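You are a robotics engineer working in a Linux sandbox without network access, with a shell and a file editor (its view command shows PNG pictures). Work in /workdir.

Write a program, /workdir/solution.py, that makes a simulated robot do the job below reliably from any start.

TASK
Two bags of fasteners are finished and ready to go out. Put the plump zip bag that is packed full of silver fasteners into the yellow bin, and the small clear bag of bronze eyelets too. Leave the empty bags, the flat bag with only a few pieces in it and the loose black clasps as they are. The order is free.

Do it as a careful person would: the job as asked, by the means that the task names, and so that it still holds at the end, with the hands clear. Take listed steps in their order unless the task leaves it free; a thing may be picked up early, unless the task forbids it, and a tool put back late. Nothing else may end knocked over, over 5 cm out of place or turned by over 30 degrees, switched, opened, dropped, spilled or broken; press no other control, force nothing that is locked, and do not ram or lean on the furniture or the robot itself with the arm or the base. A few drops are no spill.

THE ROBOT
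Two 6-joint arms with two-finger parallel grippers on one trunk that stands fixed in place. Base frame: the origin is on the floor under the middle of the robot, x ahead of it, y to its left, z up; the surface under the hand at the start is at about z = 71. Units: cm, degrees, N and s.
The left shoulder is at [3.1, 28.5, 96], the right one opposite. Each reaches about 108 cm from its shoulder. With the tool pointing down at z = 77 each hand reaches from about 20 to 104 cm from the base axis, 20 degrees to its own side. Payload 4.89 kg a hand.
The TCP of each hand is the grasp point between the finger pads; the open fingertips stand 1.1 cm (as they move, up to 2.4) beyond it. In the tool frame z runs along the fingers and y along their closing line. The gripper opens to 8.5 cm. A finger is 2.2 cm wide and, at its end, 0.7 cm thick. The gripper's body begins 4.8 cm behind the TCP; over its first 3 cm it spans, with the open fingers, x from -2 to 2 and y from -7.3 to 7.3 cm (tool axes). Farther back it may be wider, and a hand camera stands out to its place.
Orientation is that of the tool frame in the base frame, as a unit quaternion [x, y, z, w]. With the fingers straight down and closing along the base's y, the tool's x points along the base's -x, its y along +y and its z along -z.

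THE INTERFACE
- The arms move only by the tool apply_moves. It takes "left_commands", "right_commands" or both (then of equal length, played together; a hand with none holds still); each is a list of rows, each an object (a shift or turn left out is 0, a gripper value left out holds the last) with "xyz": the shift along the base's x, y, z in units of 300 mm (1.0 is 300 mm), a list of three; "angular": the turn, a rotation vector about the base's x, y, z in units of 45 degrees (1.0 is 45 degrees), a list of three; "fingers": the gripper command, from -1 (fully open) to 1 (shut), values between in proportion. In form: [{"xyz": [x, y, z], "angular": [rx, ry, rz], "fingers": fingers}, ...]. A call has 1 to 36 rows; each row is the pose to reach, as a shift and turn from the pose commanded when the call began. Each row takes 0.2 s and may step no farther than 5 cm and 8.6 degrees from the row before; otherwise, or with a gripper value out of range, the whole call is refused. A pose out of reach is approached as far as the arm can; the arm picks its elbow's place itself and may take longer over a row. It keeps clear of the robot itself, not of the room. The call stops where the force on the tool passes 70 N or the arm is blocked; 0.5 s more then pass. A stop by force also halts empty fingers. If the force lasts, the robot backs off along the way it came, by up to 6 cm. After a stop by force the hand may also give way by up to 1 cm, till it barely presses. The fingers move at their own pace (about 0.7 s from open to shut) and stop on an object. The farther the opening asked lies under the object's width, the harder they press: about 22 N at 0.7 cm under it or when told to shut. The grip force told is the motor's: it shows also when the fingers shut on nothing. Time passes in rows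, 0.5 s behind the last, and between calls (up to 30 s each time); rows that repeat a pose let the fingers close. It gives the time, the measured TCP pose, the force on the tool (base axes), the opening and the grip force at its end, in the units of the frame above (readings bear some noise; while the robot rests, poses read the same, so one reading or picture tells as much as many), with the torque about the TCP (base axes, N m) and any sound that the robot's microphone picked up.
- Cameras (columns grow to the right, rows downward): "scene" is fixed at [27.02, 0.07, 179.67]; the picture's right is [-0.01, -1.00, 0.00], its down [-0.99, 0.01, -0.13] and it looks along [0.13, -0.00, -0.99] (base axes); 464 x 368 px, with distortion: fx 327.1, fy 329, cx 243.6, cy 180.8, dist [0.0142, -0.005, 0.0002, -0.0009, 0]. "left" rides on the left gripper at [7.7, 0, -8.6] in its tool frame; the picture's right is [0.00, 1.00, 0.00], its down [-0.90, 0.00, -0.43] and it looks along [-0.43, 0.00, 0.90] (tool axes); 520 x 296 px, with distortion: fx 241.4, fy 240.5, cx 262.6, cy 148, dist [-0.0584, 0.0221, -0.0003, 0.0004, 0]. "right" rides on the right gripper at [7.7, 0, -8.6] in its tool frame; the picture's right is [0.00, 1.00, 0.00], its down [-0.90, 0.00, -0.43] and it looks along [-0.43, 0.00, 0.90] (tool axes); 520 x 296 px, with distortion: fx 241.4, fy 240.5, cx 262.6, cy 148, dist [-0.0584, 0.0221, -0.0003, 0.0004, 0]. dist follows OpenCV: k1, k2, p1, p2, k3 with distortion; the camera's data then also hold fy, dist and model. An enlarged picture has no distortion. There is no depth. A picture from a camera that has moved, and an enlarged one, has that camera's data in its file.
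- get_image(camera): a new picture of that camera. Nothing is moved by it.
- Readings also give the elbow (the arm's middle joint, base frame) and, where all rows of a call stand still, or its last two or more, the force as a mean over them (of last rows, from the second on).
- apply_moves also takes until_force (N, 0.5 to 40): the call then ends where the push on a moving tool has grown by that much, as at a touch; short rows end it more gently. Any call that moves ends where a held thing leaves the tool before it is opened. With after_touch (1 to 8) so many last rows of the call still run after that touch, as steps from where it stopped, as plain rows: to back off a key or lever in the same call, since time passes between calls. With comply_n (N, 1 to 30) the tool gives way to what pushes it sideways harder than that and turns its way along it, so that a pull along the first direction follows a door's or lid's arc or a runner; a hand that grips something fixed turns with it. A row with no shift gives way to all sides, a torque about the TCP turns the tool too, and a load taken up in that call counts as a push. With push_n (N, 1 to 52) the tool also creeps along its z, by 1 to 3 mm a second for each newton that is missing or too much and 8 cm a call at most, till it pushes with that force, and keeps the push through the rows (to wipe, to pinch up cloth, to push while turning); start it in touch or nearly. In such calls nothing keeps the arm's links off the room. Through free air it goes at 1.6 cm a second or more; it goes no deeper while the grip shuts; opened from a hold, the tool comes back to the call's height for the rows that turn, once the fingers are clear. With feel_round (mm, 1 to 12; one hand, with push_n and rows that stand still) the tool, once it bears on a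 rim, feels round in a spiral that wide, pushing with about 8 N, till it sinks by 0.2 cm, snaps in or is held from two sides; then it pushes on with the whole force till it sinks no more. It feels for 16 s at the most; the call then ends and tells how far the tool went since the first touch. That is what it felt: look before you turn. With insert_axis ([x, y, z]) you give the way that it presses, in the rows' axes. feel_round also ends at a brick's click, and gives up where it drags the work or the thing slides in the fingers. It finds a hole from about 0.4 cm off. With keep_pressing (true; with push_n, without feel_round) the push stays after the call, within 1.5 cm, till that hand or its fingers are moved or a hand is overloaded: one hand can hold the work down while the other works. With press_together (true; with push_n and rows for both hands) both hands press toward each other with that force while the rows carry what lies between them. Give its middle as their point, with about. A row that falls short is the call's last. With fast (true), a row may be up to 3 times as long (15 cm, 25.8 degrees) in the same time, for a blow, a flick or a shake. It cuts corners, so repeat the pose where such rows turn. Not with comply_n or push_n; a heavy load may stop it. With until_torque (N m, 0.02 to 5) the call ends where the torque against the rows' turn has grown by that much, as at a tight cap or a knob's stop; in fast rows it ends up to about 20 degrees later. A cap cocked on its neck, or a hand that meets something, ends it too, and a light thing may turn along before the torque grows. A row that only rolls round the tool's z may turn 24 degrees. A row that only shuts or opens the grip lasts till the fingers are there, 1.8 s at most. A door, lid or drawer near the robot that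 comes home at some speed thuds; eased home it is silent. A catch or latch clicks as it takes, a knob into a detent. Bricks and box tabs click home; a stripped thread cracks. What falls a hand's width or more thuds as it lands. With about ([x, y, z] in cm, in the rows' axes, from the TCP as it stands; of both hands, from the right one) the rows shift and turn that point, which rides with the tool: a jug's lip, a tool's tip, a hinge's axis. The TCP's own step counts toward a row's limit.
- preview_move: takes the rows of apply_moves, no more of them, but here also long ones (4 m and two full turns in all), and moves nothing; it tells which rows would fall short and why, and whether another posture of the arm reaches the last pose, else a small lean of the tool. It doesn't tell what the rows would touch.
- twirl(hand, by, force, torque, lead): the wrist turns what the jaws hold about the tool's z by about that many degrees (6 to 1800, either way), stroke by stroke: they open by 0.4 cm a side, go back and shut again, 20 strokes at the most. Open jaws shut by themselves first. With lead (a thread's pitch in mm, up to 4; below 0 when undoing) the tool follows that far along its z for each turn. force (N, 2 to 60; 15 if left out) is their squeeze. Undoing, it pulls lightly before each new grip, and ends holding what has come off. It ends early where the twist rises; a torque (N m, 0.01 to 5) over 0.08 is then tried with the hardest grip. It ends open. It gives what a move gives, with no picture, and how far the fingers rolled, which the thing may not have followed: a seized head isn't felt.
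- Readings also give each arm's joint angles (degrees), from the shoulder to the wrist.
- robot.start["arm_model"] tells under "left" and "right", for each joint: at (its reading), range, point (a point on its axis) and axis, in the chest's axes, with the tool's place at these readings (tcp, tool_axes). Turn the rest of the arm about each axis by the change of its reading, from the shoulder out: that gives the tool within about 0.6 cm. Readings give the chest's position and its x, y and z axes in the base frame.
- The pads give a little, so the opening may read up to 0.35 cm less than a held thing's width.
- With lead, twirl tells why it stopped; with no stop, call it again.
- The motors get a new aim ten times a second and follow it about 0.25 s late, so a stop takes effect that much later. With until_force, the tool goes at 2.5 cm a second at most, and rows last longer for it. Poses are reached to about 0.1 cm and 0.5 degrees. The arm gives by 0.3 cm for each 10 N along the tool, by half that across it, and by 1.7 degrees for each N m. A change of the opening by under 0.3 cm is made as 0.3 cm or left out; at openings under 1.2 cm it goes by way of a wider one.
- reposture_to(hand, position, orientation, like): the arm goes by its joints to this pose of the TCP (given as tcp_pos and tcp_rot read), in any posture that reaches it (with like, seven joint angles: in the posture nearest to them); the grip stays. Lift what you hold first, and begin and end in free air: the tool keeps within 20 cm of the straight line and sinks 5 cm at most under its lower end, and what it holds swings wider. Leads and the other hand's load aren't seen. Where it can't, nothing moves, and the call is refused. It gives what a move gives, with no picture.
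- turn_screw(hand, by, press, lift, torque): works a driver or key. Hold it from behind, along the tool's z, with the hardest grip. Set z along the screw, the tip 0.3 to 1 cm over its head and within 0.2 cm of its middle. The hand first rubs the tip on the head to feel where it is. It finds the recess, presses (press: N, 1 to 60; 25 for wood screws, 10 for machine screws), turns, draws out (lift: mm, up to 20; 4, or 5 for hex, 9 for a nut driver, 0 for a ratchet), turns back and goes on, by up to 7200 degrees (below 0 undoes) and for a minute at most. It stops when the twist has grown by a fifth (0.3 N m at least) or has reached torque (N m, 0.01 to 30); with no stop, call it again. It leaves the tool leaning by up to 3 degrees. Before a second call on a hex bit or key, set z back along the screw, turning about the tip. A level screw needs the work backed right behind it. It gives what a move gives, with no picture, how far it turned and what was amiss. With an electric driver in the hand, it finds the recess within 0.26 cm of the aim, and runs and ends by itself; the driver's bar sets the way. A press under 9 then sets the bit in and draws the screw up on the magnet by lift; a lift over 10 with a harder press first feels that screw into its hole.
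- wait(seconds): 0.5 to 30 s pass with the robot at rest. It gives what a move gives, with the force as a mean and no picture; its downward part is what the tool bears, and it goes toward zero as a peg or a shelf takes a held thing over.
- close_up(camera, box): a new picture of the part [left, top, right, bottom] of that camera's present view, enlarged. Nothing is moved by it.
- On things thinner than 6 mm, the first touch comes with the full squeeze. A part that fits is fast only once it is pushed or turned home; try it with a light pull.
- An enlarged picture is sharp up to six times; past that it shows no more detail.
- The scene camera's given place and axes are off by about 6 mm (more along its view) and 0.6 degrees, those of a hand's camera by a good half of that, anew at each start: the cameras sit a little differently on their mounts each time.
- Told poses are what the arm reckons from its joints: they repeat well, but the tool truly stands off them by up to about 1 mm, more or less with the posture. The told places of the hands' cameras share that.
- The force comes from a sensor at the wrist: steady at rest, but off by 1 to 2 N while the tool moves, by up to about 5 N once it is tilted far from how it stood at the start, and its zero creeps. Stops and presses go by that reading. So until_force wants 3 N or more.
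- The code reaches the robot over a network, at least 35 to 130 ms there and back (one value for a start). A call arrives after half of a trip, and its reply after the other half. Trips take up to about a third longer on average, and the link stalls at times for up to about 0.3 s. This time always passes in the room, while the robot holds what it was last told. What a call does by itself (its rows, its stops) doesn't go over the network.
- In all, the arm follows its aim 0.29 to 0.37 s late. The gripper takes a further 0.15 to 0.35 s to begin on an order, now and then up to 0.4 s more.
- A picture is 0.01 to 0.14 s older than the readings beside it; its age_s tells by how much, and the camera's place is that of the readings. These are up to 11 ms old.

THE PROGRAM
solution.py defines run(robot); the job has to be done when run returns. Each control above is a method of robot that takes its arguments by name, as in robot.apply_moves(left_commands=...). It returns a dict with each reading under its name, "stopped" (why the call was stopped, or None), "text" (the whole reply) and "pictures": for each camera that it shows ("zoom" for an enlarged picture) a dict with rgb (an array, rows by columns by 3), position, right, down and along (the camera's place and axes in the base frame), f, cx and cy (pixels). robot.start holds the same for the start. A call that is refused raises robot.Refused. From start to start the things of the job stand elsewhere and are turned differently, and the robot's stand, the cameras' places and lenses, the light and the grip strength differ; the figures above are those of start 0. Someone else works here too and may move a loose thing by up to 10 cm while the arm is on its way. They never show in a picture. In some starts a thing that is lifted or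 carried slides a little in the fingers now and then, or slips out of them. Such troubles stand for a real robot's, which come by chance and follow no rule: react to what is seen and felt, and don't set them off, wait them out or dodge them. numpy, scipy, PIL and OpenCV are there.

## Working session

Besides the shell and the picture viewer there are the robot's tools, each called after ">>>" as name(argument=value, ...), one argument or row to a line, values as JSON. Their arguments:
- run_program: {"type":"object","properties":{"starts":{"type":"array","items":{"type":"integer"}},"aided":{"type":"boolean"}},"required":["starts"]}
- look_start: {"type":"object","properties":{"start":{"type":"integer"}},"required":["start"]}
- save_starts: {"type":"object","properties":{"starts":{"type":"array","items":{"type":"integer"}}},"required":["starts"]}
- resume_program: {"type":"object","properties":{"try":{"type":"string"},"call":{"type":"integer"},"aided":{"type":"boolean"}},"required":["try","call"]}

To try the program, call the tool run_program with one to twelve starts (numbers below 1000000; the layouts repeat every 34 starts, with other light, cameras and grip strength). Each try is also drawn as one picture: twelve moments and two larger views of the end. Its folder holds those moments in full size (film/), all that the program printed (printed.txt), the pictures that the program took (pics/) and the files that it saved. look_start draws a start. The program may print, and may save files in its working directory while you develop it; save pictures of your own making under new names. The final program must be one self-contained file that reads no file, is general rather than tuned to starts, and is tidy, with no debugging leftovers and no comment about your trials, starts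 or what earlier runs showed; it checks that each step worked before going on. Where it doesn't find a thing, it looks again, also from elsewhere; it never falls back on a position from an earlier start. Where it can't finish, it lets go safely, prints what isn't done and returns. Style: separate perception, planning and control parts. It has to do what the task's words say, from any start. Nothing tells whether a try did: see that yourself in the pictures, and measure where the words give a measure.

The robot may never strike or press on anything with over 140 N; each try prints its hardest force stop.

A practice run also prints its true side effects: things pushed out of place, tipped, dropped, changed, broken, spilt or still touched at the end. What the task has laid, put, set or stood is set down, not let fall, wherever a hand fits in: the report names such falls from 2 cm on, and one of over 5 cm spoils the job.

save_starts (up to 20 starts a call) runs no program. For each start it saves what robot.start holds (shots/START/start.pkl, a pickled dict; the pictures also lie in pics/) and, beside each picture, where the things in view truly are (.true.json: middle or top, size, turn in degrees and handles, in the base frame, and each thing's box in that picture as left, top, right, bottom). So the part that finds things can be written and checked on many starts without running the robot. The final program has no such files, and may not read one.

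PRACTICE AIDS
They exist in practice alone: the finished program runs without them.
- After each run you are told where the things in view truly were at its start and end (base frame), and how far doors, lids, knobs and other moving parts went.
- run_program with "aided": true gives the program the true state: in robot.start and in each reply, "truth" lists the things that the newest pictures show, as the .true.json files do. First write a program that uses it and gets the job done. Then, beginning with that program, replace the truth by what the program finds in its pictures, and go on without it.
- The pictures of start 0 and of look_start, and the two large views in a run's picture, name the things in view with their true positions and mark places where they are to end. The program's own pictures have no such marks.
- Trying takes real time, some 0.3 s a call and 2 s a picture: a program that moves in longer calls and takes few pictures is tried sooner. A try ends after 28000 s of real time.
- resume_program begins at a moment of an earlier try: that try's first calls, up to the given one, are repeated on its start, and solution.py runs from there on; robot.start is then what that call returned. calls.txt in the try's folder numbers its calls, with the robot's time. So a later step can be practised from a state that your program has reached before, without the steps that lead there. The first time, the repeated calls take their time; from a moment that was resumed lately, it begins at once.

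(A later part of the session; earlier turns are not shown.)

```bash
cd /workdir; mkdir -p dev; cat > dev/mont.py <<'E'
import pickle,sys,numpy as np,cv2
def load(s): return pickle.load(open(f'/workdir/shots/{s}/start.pkl','rb'))
if __name__=='__main__':
  for k in range(4):
    ims=[]
    for s in range(k*9,k*9+9):
        im=load(s)['pictures']['scene']['rgb'][:,:,::-1].copy()
        cv2.putText(im,str(s),(5,360),0,0.8,(0,0,255),2)
        ims.append(im)
    cv2.imwrite(f'/workdir/dev/m{k}.png',np.vstack([np.hstack(ims[i*3:i*3+3]) for i in range(3)]))
E
python3 dev/mont.py
python3 - <<'E'
import json,pickle
for s in range(40):
    t=json.load(open(f'/workdir/shots/{s}/pics/000_scene.true.json'))['things']
    d=pickle.load(open(f'/workdir/shots/{s}/start.pkl','rb'))
    print(s,'L',d['left_tcp_pos'],'R',d['right_tcp_pos'], d['pictures']['scene']['position'],d['pictures']['scene']['f'])
    for o in t:
        if o['name'] in('filled snap bag','bronze eyelet bag','clasp tub','navy thread cone','dispatch bin','snap tray') and 'centre' in o: print('    ',o['name'],o['centre'],o['size'],o['yaw'],o['tilt'],o['foot_top_z'],o.get('box'))
E
```

```text
0 L [52.98, 18.32, 98.56] R [65.3, -28.18, 98.54] [2.7020e+01 7.0000e-02 1.7967e+02] 327.1
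     filled snap bag [41.0, -3.8, 71.9] [5.1, 8.8, 1.7] -19.0 1 [70.9, 72.8] [242, 166, 270, 188]
     bronze eyelet bag [74.6, -18.8, 79.6] [5.6, 10.8, 1.7] -170.0 10 [78.2, 81.0] [285, 58, 318, 81]
     clasp tub [68.0, -19.6, 75.0] [11.2, 16.6, 8.0] 130.0 0 [71.0, 79.0] [277, 62, 334, 120]
     navy thread cone [54.0, -13.8, 76.6] [6.1, 6.1, 11.3] 135.0 0 [71.0, 82.3] [276, 123, 297, 147]
     dispatch bin [30.6, 22.9, 75.0] [18.0, 24.0, 8.0] -37.0 0 [71.0, 79.0] [121, 161, 219, 255]
     snap tray [66.2, 36.5, 73.5] [26.2, 13.0, 5.0] 132.0 0 [71.0, 76.0] None
1 L [64.22, 36.19, 100.88] R [55.38, -8.48, 105.77] [ 99.99 -17.52 207.43] 475.1
     filled snap bag [50.8, 26.7, 71.9] [5.1, 8.8, 1.7] -58.0 1 [70.9, 72.8] [260, 152, 290, 173]
     bronze eyelet bag [78.1, -15.2, 79.6] [5.6, 10.8, 1.7] -170.0 10 [78.2, 81.0] [184, 286, 224, 326]
     snap tray [69.7, 40.0, 73.5] [26.2, 13.0, 5.0] 132.0 0 [71.0, 76.0] [316, 142, 378, 232]
     navy thread cone [57.5, -10.2, 76.6] [6.1, 6.1, 11.3] 135.0 0 [71.0, 82.3] [171, 223, 194, 252]
2 L [32.19, 27.26, 97.08] R [32.17, -29.96, 96.18] [ 75.21  -9.98 178.67] 293.5
     filled snap bag [61.8, 21.8, 71.9] [5.1, 8.8, 1.7] -113.0 1 [70.9, 72.8] [310, 223, 324, 248]
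     bronze eyelet bag [74.6, -18.8, 79.6] [5.6, 10.8, 1.7] -170.0 10 [78.2, 81.0] [196, 290, 233, 322]
     dispatch bin [19.8, 26.0, 74.9] [18.0, 24.0, 8.0] 26.0 1 [70.8, 79.1] [255, 117, 328, 164]
     navy thread cone [54.0, -13.8, 76.6] [6.1, 6.1, 11.3] 135.0 0 [71.0, 82.3] [207, 228, 225, 250]
3 L [64.39, 33.94, 97.67] R [67.44, -27.8, 107.22] [ 23.77  -8.48 180.61] 368.3
     filled snap bag [64.7, 19.7, 71.9] [5.1, 8.8, 1.7] 62.0 1 [70.9, 72.8] [164, 81, 193, 110]
     bronze eyelet bag [74.6, -18.8, 79.6] [5.6, 10.8, 1.7] -170.0 10 [78.2, 81.0] [291, 67, 328, 88]
     snap tray [66.2, 36.5, 73.5] [26.2, 13.0, 5.0] 132.0 0 [71.0, 76.0] [73, 35, 173, 115]
4 L [61.52, 28.11, 104.01] R [59.28, -21.22, 99.35] [ 13.89  16.51 174.37] 315.3
     filled snap bag [46.8, 22.4, 71.9] [5.1, 8.8, 1.7] 58.0 1 [70.9, 72.8] [191, 177, 212, 203]
     bronze eyelet bag [67.5, -18.8, 79.6] [5.6, 10.8, 1.7] -170.0 10 [78.2, 81.0] [287, 88, 318, 112]
     clasp tub [61.0, -19.6, 75.0] [11.2, 16.6, 8.0] 130.0 0 [71.0, 79.0] [282, 95, 338, 144]
     navy thread cone [46.9, -13.8, 76.6] [6.1, 6.1, 11.3] 135.0 0 [71.0, 82.3] [294, 147, 317, 173]
     snap tray [59.1, 36.5, 73.5] [26.2, 13.0, 5.0] 132.0 0 [71.0, 76.0] [110, 122, 191, 205]
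5 L [56.05, -0.72, 105.77] R [38.46, -51.78, 96.68] [ 69.23 -55.28 214.27] 442.5
     filled snap bag [56.6, -22.3, 71.9] [5.1, 8.8, 1.7] 33.0 1 [70.9, 72.8] [282, 225, 300, 252]
     bronze eyelet bag [44.5, -66.0, 79.6] [5.6, 10.8, 1.7] 145.0 10 [78.2, 81.0] [146, 294, 182, 320]
     navy thread cone [33.5, -47.9, 76.6] [6.1, 6.1, 11.3] 90.0 0 [71.0, 82.3] [185, 236, 197, 253]
     clasp tub [39.3, -61.9, 75.0] [11.2, 16.6, 8.0] 85.0 0 [71.0, 79.0] [134, 258, 194, 317]
6 L [62.44, 41.61, 106.45] R [67.16, -22.09, 100.1] [ 33.14   6.97 174.69] 325.5
     filled snap bag [49.5, 29.3, 71.9] [5.1, 8.8, 1.7] 49.0 1 [70.9, 72.8] [204, 155, 232, 177]
     bronze eyelet bag [71.1, -15.2, 79.6] [5.6, 10.8, 1.7] -170.0 10 [78.2, 81.0] [359, 171, 398, 203]
     clasp tub [64.5, -16.0, 75.0] [11.2, 16.6, 8.0] 130.0 0 [71.0, 79.0] [344, 176, 393, 236]
     navy thread cone [50.5, -10.2, 76.6] [6.1, 6.1, 11.3] 135.0 0 [71.0, 82.3] [312, 224, 339, 244]
     snap tray [62.7, 40.0, 73.5] [26.2, 13.0, 5.0] 132.0 0 [71.0, 76.0] [170, 86, 260, 138]
7 L [32.31, 27.28, 97.0] R [32.26, -29.87, 96.17] [ -3.17  -2.38 177.97] 483.8
     filled snap bag [32.8, 10.8, 71.9] [5.1, 8.8, 1.7] 179.0 1 [70.9, 72.8] [195, 227, 234, 254]
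     bronze eyelet bag [71.1, -15.3, 79.6] [5.6, 10.8, 1.7] -170.0 10 [78.2, 81.0] [325, 90, 369, 113]
     dispatch bin [17.4, 29.2, 74.9] [18.0, 24.0, 8.0] 132.0 0 [70.8, 79.0] [46, 217, 176, 302]
     navy thread cone [50.5, -10.3, 76.6] [6.1, 6.1, 11.3] 135.0 0 [71.0, 82.3] [301, 159, 331, 199]
8 L [54.88, 28.09, 104.07] R [65.34, -28.22, 96.39] [ 40.23  13.9  181.47] 431.4
     filled snap bag [49.7, -2.0, 71.9] [5.1, 8.8, 1.7] -130.0 1 [70.9, 72.8] [216, 162, 248, 200]
     bronze eyelet bag [74.6, -18.8, 79.6] [5.6, 10.8, 1.7] -170.0 10 [78.2, 81.0] [143, 59, 173, 102]
     clasp tub [68.0, -19.6, 75.0] [11.2, 16.6, 8.0] 130.0 0 [71.0, 79.0] [146, 55, 222, 120]
     navy thread cone [54.0, -13.8, 76.6] [6.1, 6.1, 11.3] 135.0 0 [71.0, 82.3] [219, 112, 243, 144]
     snap tray [66.2, 36.5, 73.5] [26.2, 13.0, 5.0] 132.0 0 [71.0, 76.0] [64, 246, 132, 379]
9 L [60.83, 24.71, 102.55] R [54.24, -14.13, 100.19] [ 80.51 -26.44 174.62] 339.9
     filled snap bag [64.0, 22.3, 71.9] [5.1, 8.8, 1.7] 51.0 1 [70.9, 72.8] [304, 162, 324, 187]
     bronze eyelet bag [78.1, -22.3, 79.6] [5.6, 10.8, 1.7] -170.0 10 [78.2, 81.0] [233, 284, 270, 331]
     navy thread cone [57.5, -17.3, 76.6] [6.1, 6.1, 11.3] 135.0 0 [71.0, 82.3] [203, 230, 226, 256]
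     snap tray [69.7, 33.0, 73.5] [26.2, 13.0, 5.0] 132.0 0 [71.0, 76.0] [326, 121, 379, 199]
     clasp tub [71.6, -23.1, 75.0] [11.2, 16.6, 8.0] 130.0 0 [71.0, 79.0] [201, 267, 267, 318]
10 L [53.86, 15.52, 103.79] R [62.85, -28.61, 105.35] [  9.03  -5.1  178.3 ] 502.0
     filled snap bag [51.1, -10.9, 71.9] [5.1, 8.8, 1.7] -60.0 1 [70.9, 72.8] [280, 192, 313, 234]
     bronze eyelet bag [78.1, -22.3, 79.6] [5.6, 10.8, 1.7] -170.0 10 [78.2, 81.0] [340, 88, 387, 113]
     navy thread cone [57.5, -17.3, 76.6] [6.1, 6.1, 11.3] 135.0 0 [71.0, 82.3] [314, 163, 346, 204]
     clasp tub [71.6, -23.1, 75.0] [11.2, 16.6, 8.0] 130.0 0 [71.0, 79.0] [325, 91, 403, 172]
     dispatch bin [33.5, 26.4, 75.0] [18.0, 24.0, 8.0] 136.0 0 [71.0, 79.0] [37, 182, 177, 326]
     snap tray [69.7, 33.0, 73.5] [26.2, 13.0, 5.0] 132.0 0 [71.0, 76.0] [62, 77, 188, 153]
11 L [54.13, 28.72, 103.09] R [55.74, -23.4, 101.27] [ 60.04  -5.08 180.33] 294.7
     filled snap bag [52.6, -2.8, 71.9] [5.1, 8.8, 1.7] 114.0 1 [70.9, 72.8] [228, 210, 254, 237]
     bronze eyelet bag [78.1, -15.2, 79.6] [5.6, 10.8, 1.7] -170.0 10 [78.2, 81.0] [227, 296, 260, 333]
     navy thread cone [57.5, -10.2, 76.6] [6.1, 6.1, 11.3] 135.0 0 [71.0, 82.3] [219, 237, 238, 255]
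     clasp tub [71.6, -16.0, 75.0] [11.2, 16.6, 8.0] 130.0 0 [71.0, 79.0] [202, 270, 261, 321]
     snap tray [69.7, 40.0, 73.5] [26.2, 13.0, 5.0] 132.0 0 [71.0, 76.0] [341, 169, 399, 251]
12 L [63.22, 24.68, 98.46] R [67.44, -29.01, 101.8] [ 18.38  -7.24 199.37] 519.7
     filled snap bag [63.8, -8.3, 71.9] [5.1, 8.8, 1.7] 111.0 1 [70.9, 72.8] [253, 163, 283, 199]
     bronze eyelet bag [78.1, -22.3, 79.6] [5.6, 10.8, 1.7] -170.0 10 [78.2, 81.0] [306, 112, 350, 136]
     snap tray [69.7, 33.0, 73.5] [26.2, 13.0, 5.0] 132.0 0 [71.0, 76.0] [57, 92, 168, 187]
     clasp tub [71.6, -23.1, 75.0] [11.2, 16.6, 8.0] 130.0 0 [71.0, 79.0] [294, 114, 367, 187]
     dispatch bin [53.8, 12.9, 75.0] [18.0, 24.0, 8.0] 131.0 0 [71.0, 79.0] [120, 143, 237, 263]
     navy thread cone [57.5, -17.3, 76.6] [6.1, 6.1, 11.3] 135.0 0 [71.0, 82.3] [289, 186, 315, 219]
13 L [57.45, 26.29, 104.28] R [54.01, -15.05, 104.65] [ 52.37  18.36 182.43] 367.1
     filled snap bag [62.3, 16.5, 71.9] [5.1, 8.8, 1.7] 1.0 1 [70.9, 72.8] [201, 249, 225, 284]
     bronze eyelet bag [74.6, -18.8, 79.6] [5.6, 10.8, 1.7] -170.0 10 [78.2, 81.0] [75, 183, 118, 221]
     navy thread cone [54.0, -13.8, 76.6] [6.1, 6.1, 11.3] 135.0 0 [71.0, 82.3] [154, 156, 181, 182]
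     clasp tub [68.0, -19.6, 75.0] [11.2, 16.6, 8.0] 130.0 0 [71.0, 79.0] [89, 153, 141, 217]
     snap tray [66.2, 36.5, 73.5] [26.2, 13.0, 5.0] 132.0 0 [71.0, 76.0] [198, 302, 304, 369]
14 L [67.31, 40.79, 104.98] R [60.19, -19.52, 106.82] [ 29.76  -3.35 182.89] 368.4
     filled snap bag [58.5, 23.5, 71.9] [5.1, 8.8, 1.7] 114.0 1 [70.9, 72.8] [205, 128, 224, 155]
     bronze eyelet bag [78.1, -15.2, 79.6] [5.6, 10.8, 1.7] -170.0 10 [78.2, 81.0] [344, 127, 383, 153]
     navy thread cone [57.5, -10.2, 76.6] [6.1, 6.1, 11.3] 135.0 0 [71.0, 82.3] [298, 183, 323, 208]
     snap tray [69.7, 40.0, 73.5] [26.2, 13.0, 5.0] 132.0 0 [71.0, 76.0] [141, 53, 234, 111]
     clasp tub [71.6, -16.0, 75.0] [11.2, 16.6, 8.0] 130.0 0 [71.0, 79.0] [328, 133, 380, 194]
15 L [64.16, 27.39, 97.23] R [56.08, -25.63, 98.81] [ 25.89   3.81 208.51] 519.7
     filled snap bag [55.2, 4.2, 71.9] [5.1, 8.8, 1.7] -145.0 1 [70.9, 72.8] [222, 148, 256, 177]
     bronze eyelet bag [74.6, -18.8, 79.6] [5.6, 10.8, 1.7] -170.0 10 [78.2, 81.0] [304, 71, 346, 97]
     navy thread cone [54.0, -13.8, 76.6] [6.1, 6.1, 11.3] 135.0 0 [71.0, 82.3] [293, 150, 319, 179]
     snap tray [66.2, 36.5, 73.5] [26.2, 13.0, 5.0] 132.0 0 [71.0, 76.0] [61, 70, 171, 170]
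     clasp tub [68.0, -19.6, 75.0] [11.2, 16.6, 8.0] 130.0 0 [71.0, 79.0] [293, 74, 363, 145]
16 L [67.74, 36.42, 96.98] R [58.32, -13.34, 102.01] [ 43.38  37.02 208.29] 519.7
     filled snap bag [53.8, 25.5, 71.9] [5.1, 8.8, 1.7] -111.0 1 [70.9, 72.8] [183, 260, 220, 291]
     bronze eyelet bag [78.1, -15.2, 79.6] [5.6, 10.8, 1.7] -170.0 10 [78.2, 81.0] [110, 93, 134, 131]
     snap tray [69.7, 40.0, 73.5] [26.2, 13.0, 5.0] 132.0 0 [71.0, 76.0] [98, 270, 186, 379]
     navy thread cone [57.5, -10.2, 76.6] [6.1, 6.1, 11.3] 135.0 0 [71.0, 82.3] [188, 123, 211, 155]
17 L [47.32, 37.43, 106.7] R [55.94, -3.52, 103.72] [ 75.68  -0.82 182.85] 303.3
     filled snap bag [61.7, 29.2, 71.9] [5.1, 8.8, 1.7] -101.0 1 [70.9, 72.8] [296, 198, 312, 222]
     bronze eyelet bag [78.1, -15.2, 79.6] [5.6, 10.8, 1.7] -170.0 10 [78.2, 81.0] [185, 287, 217, 320]
     navy thread cone [57.5, -10.2, 76.6] [6.1, 6.1, 11.3] 135.0 0 [71.0, 82.3] [186, 226, 207, 247]
     clasp tub [71.6, -16.0, 75.0] [11.2, 16.6, 8.0] 130.0 0 [71.0, 79.0] [161, 255, 221, 313]
18 L [32.19, 27.24, 97.04] R [32.21, -29.9, 96.17] [ 47.31 -21.24 183.3 ] 384.7
     filled snap bag [47.3, 7.6, 71.9] [5.1, 8.8, 1.7] -154.0 1 [70.9, 72.8] [268, 182, 289, 210]
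     bronze eyelet bag [74.6, -18.8, 79.6] [5.6, 10.8, 1.7] -170.0 10 [78.2, 81.0] [335, 298, 361, 343]
     dispatch bin [19.7, 25.4, 74.9] [18.0, 24.0, 8.0] 32.0 1 [70.8, 79.1] [186, 64, 252, 153]
     navy thread cone [54.0, -13.8, 76.6] [6.1, 6.1, 11.3] 135.0 0 [71.0, 82.3] [266, 262, 289, 285]
19 L [53.37, 17.11, 106.31] R [69.3, -28.38, 97.67] [ 14.29  12.9  172.22] 315.5
     filled snap bag [50.2, -1.7, 71.9] [5.1, 8.8, 1.7] 47.0 1 [70.9, 72.8] [244, 156, 267, 183]
     bronze eyelet bag [74.6, -18.8, 79.6] [5.6, 10.8, 1.7] -170.0 10 [78.2, 81.0] [264, 69, 298, 95]
     clasp tub [68.0, -19.6, 75.0] [11.2, 16.6, 8.0] 130.0 0 [71.0, 79.0] [261, 77, 318, 128]
     navy thread cone [54.0, -13.8, 76.6] [6.1, 6.1, 11.3] 135.0 0 [71.0, 82.3] [276, 129, 297, 157]
     dispatch bin [32.7, 18.1, 75.0] [18.0, 24.0, 8.0] 135.0 0 [71.0, 79.0] [159, 188, 262, 282]
20 L [32.16, 27.15, 97.08] R [32.26, -29.99, 96.14] [  9.76 -17.84 174.39] 368.6
     filled snap bag [57.5, 21.5, 71.9] [5.1, 8.8, 1.7] -100.0 1 [70.9, 72.8] [260, 160, 288, 181]
     bronze eyelet bag [74.6, -11.7, 79.6] [5.6, 10.8, 1.7] -170.0 10 [78.2, 81.0] [379, 181, 421, 214]
     dispatch bin [21.3, 29.0, 74.9] [18.0, 24.0, 8.0] 46.0 1 [70.8, 79.1] [126, 183, 213, 253]
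     navy thread cone [54.0, -6.7, 76.6] [6.1, 6.1, 11.3] 135.0 0 [71.0, 82.3] [323, 218, 350, 249]
21 L [63.46, 31.76, 98.99] R [63.19, -21.37, 100.77] [ 32.01 -14.01 176.98] 392.5
     filled snap bag [53.8, 9.9, 71.9] [5.1, 8.8, 1.7] 106.0 1 [70.9, 72.8] [257, 181, 291, 213]
     bronze eyelet bag [71.1, -15.2, 79.6] [5.6, 10.8, 1.7] -170.0 10 [78.2, 81.0] [361, 224, 401, 273]
     clasp tub [64.5, -16.0, 75.0] [11.2, 16.6, 8.0] 130.0 0 [71.0, 79.0] [329, 224, 391, 305]
     snap tray [62.7, 40.0, 73.5] [26.2, 13.0, 5.0] 132.0 0 [71.0, 76.0] [207, 56, 309, 126]
     navy thread cone [50.5, -10.2, 76.6] [6.1, 6.1, 11.3] 135.0 0 [71.0, 82.3] [286, 253, 313, 281]
22 L [58.37, 27.72, 102.24] R [59.81, -21.93, 96.67] [ 56.64  -2.96 186.32] 306.3
     filled snap bag [59.7, 1.5, 71.9] [5.1, 8.8, 1.7] 60.0 1 [70.9, 72.8] [248, 225, 266, 248]
     bronze eyelet bag [78.1, -22.3, 79.6] [5.6, 10.8, 1.7] -170.0 10 [78.2, 81.0] [179, 293, 213, 319]
     navy thread cone [57.5, -17.3, 76.6] [6.1, 6.1, 11.3] 135.0 0 [71.0, 82.3] [194, 231, 213, 248]
     clasp tub [71.6, -23.1, 75.0] [11.2, 16.6, 8.0] 130.0 0 [71.0, 79.0] [163, 258, 220, 315]
     snap tray [69.7, 33.0, 73.5] [26.2, 13.0, 5.0] 132.0 0 [71.0, 76.0] [315, 208, 388, 294]
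23 L [59.11, 14.13, 102.01] R [65.28, -28.19, 96.43] [ 34.05   3.89 179.97] 425.2
     filled snap bag [48.0, -5.0, 71.9] [5.1, 8.8, 1.7] -15.0 1 [70.9, 72.8] [181, 153, 215, 189]
     bronze eyelet bag [71.1, -22.3, 79.6] [5.6, 10.8, 1.7] -170.0 10 [78.2, 81.0] [107, 54, 137, 98]
     clasp tub [64.5, -23.1, 75.0] [11.2, 16.6, 8.0] 130.0 0 [71.0, 79.0] [110, 47, 190, 114]
     navy thread cone [50.5, -17.3, 76.6] [6.1, 6.1, 11.3] 135.0 0 [71.0, 82.3] [188, 105, 214, 136]
24 L [68.04, 25.15, 103.04] R [56.92, -34.13, 105.08] [ 21.46  -3.   179.48] 272.6
     filled snap bag [43.4, -9.3, 71.9] [5.1, 8.8, 1.7] 178.0 1 [70.9, 72.8] [235, 175, 260, 191]
     bronze eyelet bag [71.1, -22.3, 79.6] [5.6, 10.8, 1.7] -170.0 10 [78.2, 81.0] [246, 94, 275, 115]
     snap tray [62.6, 33.0, 73.5] [26.2, 13.0, 5.0] 132.0 0 [71.0, 76.0] [97, 127, 165, 199]
     clasp tub [64.5, -23.1, 75.0] [11.2, 16.6, 8.0] 130.0 0 [71.0, 79.0] [243, 99, 291, 144]
25 L [63.6, 25.82, 101.02] R [65.29, -28.23, 96.42] [ 26.04  -4.61 183.44] 416.0
     filled snap bag [46.3, -2.5, 71.9] [5.1, 8.8, 1.7] 126.0 1 [70.9, 72.8] [265, 173, 287, 205]
     bronze eyelet bag [74.6, -18.8, 79.6] [5.6, 10.8, 1.7] -170.0 10 [78.2, 81.0] [365, 110, 408, 139]
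     clasp tub [68.0, -19.6, 75.0] [11.2, 16.6, 8.0] 130.0 0 [71.0, 79.0] [348, 115, 404, 183]
     navy thread cone [54.0, -13.8, 76.6] [6.1, 6.1, 11.3] 135.0 0 [71.0, 82.3] [314, 170, 343, 198]
     snap tray [66.2, 36.5, 73.5] [26.2, 13.0, 5.0] 132.0 0 [71.0, 76.0] [141, 25, 244, 88]
26 L [63.64, 18.02, 97.25] R [62.75, -32.04, 104.95] [ 51.64   5.42 181.89] 388.2
     filled snap bag [45.3, -8.0, 71.9] [5.1, 8.8, 1.7] 174.0 1 [70.9, 72.8] [210, 172, 241, 204]
     bronze eyelet bag [78.1, -22.3, 79.6] [5.6, 10.8, 1.7] -170.0 10 [78.2, 81.0] [72, 207, 117, 247]
     snap tray [69.7, 33.0, 73.5] [26.2, 13.0, 5.0] 132.0 0 [71.0, 76.0] [203, 331, 217, 377]
27 L [65.54, 30.06, 98.68] R [57.52, -29.02, 106.82] [ 11.63  -3.3  205.66] 519.7
     filled snap bag [58.7, 0.8, 71.9] [5.1, 8.8, 1.7] 90.0 1 [70.9, 72.8] [227, 142, 249, 173]
     bronze eyelet bag [74.6, -18.8, 79.6] [5.6, 10.8, 1.7] -170.0 10 [78.2, 81.0] [293, 79, 333, 106]
     snap tray [66.2, 36.5, 73.5] [26.2, 13.0, 5.0] 132.0 0 [71.0, 76.0] [50, 81, 160, 172]
28 L [67.23, 41.54, 96.64] R [65.29, -28.15, 96.62] [ 62.04 -21.01 184.29] 322.6
     filled snap bag [63.0, 13.1, 71.9] [5.1, 8.8, 1.7] 139.0 1 [70.9, 72.8] [297, 187, 323, 203]
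     bronze eyelet bag [78.1, -22.3, 79.6] [5.6, 10.8, 1.7] -170.0 10 [78.2, 81.0] [262, 289, 297, 327]
     clasp tub [71.6, -23.1, 75.0] [11.2, 16.6, 8.0] 130.0 0 [71.0, 79.0] [235, 273, 291, 316]
     navy thread cone [57.5, -17.3, 76.6] [6.1, 6.1, 11.3] 135.0 0 [71.0, 82.3] [233, 239, 250, 259]
     snap tray [69.7, 33.0, 73.5] [26.2, 13.0, 5.0] 132.0 0 [71.0, 76.0] [339, 127, 389, 204]
29 L [56.86, 20.16, 98.72] R [70.4, -35.51, 100.83] [ 41.93  -9.65 170.29] 412.1
     filled snap bag [66.7, -1.0, 71.9] [5.1, 8.8, 1.7] -120.0 1 [70.9, 72.8] [216, 142, 256, 179]
     bronze eyelet bag [81.7, -18.8, 79.6] [5.6, 10.8, 1.7] -170.0 10 [78.2, 81.0] [303, 99, 351, 127]
     dispatch bin [54.2, 16.5, 75.0] [18.0, 24.0, 8.0] 153.0 0 [71.0, 79.0] [79, 120, 212, 249]
     clasp tub [75.1, -19.6, 75.0] [11.2, 16.6, 8.0] 130.0 0 [71.0, 79.0] [288, 101, 360, 180]
     navy thread cone [61.1, -13.8, 76.6] [6.1, 6.1, 11.3] 135.0 0 [71.0, 82.3] [268, 177, 296, 208]
     snap tray [73.3, 36.5, 73.5] [26.2, 13.0, 5.0] 132.0 0 [71.0, 76.0] [50, 44, 158, 136]
30 L [68.26, 31.48, 99.89] R [65.24, -28.14, 99.88] [ 20.16  -5.68 215.53] 474.4
     filled snap bag [51.1, 20.4, 71.9] [5.1, 8.8, 1.7] 120.0 1 [70.9, 72.8] [151, 157, 177, 188]
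     bronze eyelet bag [78.1, -22.3, 79.6] [5.6, 10.8, 1.7] -170.0 10 [78.2, 81.0] [288, 72, 323, 96]
     clasp tub [71.6, -23.1, 75.0] [11.2, 16.6, 8.0] 130.0 0 [71.0, 79.0] [278, 76, 339, 137]
     navy thread cone [57.5, -17.3, 76.6] [6.1, 6.1, 11.3] 135.0 0 [71.0, 82.3] [276, 140, 297, 165]
     snap tray [69.7, 33.0, 73.5] [26.2, 13.0, 5.0] 132.0 0 [71.0, 76.0] [78, 66, 171, 152]
31 L [61.2, 26.01, 106.22] R [62.5, -29.9, 104.5] [ 32.61  -2.95 177.  ] 337.0
     filled snap bag [57.0, 19.2, 71.9] [5.1, 8.8, 1.7] 12.0 1 [70.9, 72.8] [154, 153, 185, 173]
     bronze eyelet bag [78.1, -22.3, 79.6] [5.6, 10.8, 1.7] -170.0 10 [78.2, 81.0] [278, 70, 315, 95]
     navy thread cone [57.5, -17.3, 76.6] [6.1, 6.1, 11.3] 135.0 0 [71.0, 82.3] [274, 139, 296, 164]
     clasp tub [71.6, -23.1, 75.0] [11.2, 16.6, 8.0] 130.0 0 [71.0, 79.0] [270, 74, 331, 134]
     snap tray [69.7, 33.0, 73.5] [26.2, 13.0, 5.0] 132.0 0 [71.0, 76.0] [79, 82, 166, 169]
32 L [51.74, 37.1, 98.97] R [69.35, -20.33, 99.69] [ 77.51  18.38 172.28] 475.7
     filled snap bag [53.0, 27.1, 71.9] [5.1, 8.8, 1.7] -40.0 1 [70.9, 72.8] [315, 288, 354, 337]
     bronze eyelet bag [71.1, -15.2, 79.6] [5.6, 10.8, 1.7] -170.0 10 [78.2, 81.0] [73, 264, 137, 306]
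     clasp tub [64.5, -16.0, 75.0] [11.2, 16.6, 8.0] 130.0 0 [71.0, 79.0] [90, 211, 155, 300]
     snap tray [62.6, 40.0, 73.5] [26.2, 13.0, 5.0] 132.0 0 [71.0, 76.0] [300, 334, 452, 379]
33 L [51.85, 34.15, 103.6] R [61.51, -20.39, 105.06] [ 23.86   8.96 181.88] 289.4
     filled snap bag [53.9, 5.9, 71.9] [5.1, 8.8, 1.7] -166.0 1 [70.9, 72.8] [266, 165, 288, 180]
     bronze eyelet bag [71.1, -15.2, 79.6] [5.6, 10.8, 1.7] -170.0 10 [78.2, 81.0] [334, 138, 364, 155]
     clasp tub [64.5, -16.0, 75.0] [11.2, 16.6, 8.0] 130.0 0 [71.0, 79.0] [323, 142, 366, 190]
     navy thread cone [50.5, -10.2, 76.6] [6.1, 6.1, 11.3] 135.0 0 [71.0, 82.3] [305, 185, 327, 204]
     snap tray [62.7, 40.0, 73.5] [26.2, 13.0, 5.0] 132.0 0 [71.0, 76.0] [175, 93, 243, 146]
34 L [67.62, 34.96, 100.51] R [65.27, -28.24, 100.52] [ 42.6   12.86 183.65] 395.7
     filled snap bag [41.0, -3.8, 71.9] [5.1, 8.8, 1.7] -19.0 1 [70.9, 72.8] [284, 204, 316, 226]
     bronze eyelet bag [74.6, -18.8, 79.6] [5.6, 10.8, 1.7] -170.0 10 [78.2, 81.0] [302, 63, 344, 98]
     clasp tub [68.0, -19.6, 75.0] [11.2, 16.6, 8.0] 130.0 0 [71.0, 79.0] [297, 72, 369, 137]
     snap tray [66.2, 36.5, 73.5] [26.2, 13.0, 5.0] 132.0 0 [71.0, 76.0] [106, 111, 184, 218]
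     navy thread cone [54.0, -13.8, 76.6] [6.1, 6.1, 11.3] 135.0 0 [71.0, 82.3] [311, 148, 338, 173]
35 L [50.33, 36.43, 105.63] R [54.91, -11.3, 101.72] [ 39.1   20.85 176.48] 442.2
     filled snap bag [50.8, 26.7, 71.9] [5.1, 8.8, 1.7] -58.0 1 [70.9, 72.8] [165, 294, 208, 332]
     bronze eyelet bag [78.1, -15.2, 79.6] [5.6, 10.8, 1.7] -170.0 10 [78.2, 81.0] [82, 89, 108, 134]
     navy thread cone [57.5, -10.2, 76.6] [6.1, 6.1, 11.3] 135.0 0 [71.0, 82.3] [167, 130, 196, 165]
     clasp tub [71.6, -16.0, 75.0] [11.2, 16.6, 8.0] 130.0 0 [71.0, 79.0] [84, 82, 160, 152]
36 L [32.19, 27.21, 97.06] R [32.17, -29.92, 96.15] [ 74.    -6.83 216.29] 408.1
     filled snap bag [61.8, 21.8, 71.9] [5.1, 8.8, 1.7] -113.0 1 [70.9, 72.8] [306, 231, 326, 258]
     bronze eyelet bag [74.6, -18.8, 79.6] [5.6, 10.8, 1.7] -170.0 10 [78.2, 81.0] [185, 288, 221, 317]
     dispatch bin [19.8, 26.0, 74.9] [18.0, 24.0, 8.0] 26.0 1 [70.8, 79.1] [265, 117, 331, 164]
     navy thread cone [54.0, -13.8, 76.6] [6.1, 6.1, 11.3] 135.0 0 [71.0, 82.3] [202, 227, 221, 248]
37 L [53.12, 27.74, 96.73] R [54.95, -11.03, 104.92] [ 42.39  16.35 182.84] 380.1
     filled snap bag [64.7, 19.7, 71.9] [5.1, 8.8, 1.7] 62.0 1 [70.9, 72.8] [153, 237, 186, 264]
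     bronze eyelet bag [74.6, -18.8, 79.6] [5.6, 10.8, 1.7] -170.0 10 [78.2, 81.0] [100, 97, 129, 137]
     navy thread cone [54.0, -13.8, 76.6] [6.1, 6.1, 11.3] 135.0 0 [71.0, 82.3] [181, 115, 205, 143]
     snap tray [66.2, 36.5, 73.5] [26.2, 13.0, 5.0] 132.0 0 [71.0, 76.0] [113, 263, 214, 368]
38 L [55.52, 29.93, 104.11] R [54.77, -12.03, 100.59] [ 94.29  -9.   205.93] 474.5
     filled snap bag [46.8, 22.4, 71.9] [5.1, 8.8, 1.7] 58.0 1 [70.9, 72.8] [285, 182, 305, 211]
     bronze eyelet bag [67.5, -18.8, 79.6] [5.6, 10.8, 1.7] -170.0 10 [78.2, 81.0] [160, 282, 203, 322]
     navy thread cone [46.9, -13.8, 76.6] [6.1, 6.1, 11.3] 135.0 0 [71.0, 82.3] [169, 223, 192, 243]
     clasp tub [61.0, -19.6, 75.0] [11.2, 16.6, 8.0] 130.0 0 [71.0, 79.0] [136, 247, 208, 313]
     snap tray [59.1, 36.5, 73.5] [26.2, 13.0, 5.0] 132.0 0 [71.0, 76.0] [317, 167, 398, 264]
39 L [47.37, -2.47, 101.46] R [39.84, -45.97, 102.67] [ 53.01 -74.05 211.45] 397.6
     filled snap bag [56.6, -22.3, 71.9] [5.1, 8.8, 1.7] 33.0 1 [70.9, 72.8] [293, 193, 313, 218]
     bronze eyelet bag [44.5, -66.0, 79.6] [5.6, 10.8, 1.7] 145.0 10 [78.2, 81.0] [212, 292, 248, 326]
     navy thread cone [33.5, -47.9, 76.6] [6.1, 6.1, 11.3] 90.0 0 [71.0, 82.3] [210, 235, 228, 258]
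     dispatch bin [39.4, 6.6, 75.0] [18.0, 24.0, 8.0] -33.0 0 [71.0, 79.0] [244, 86, 323, 155]
     clasp tub [39.3, -61.9, 75.0] [11.2, 16.6, 8.0] 85.0 0 [71.0, 79.0] [189, 264, 249, 316]
```

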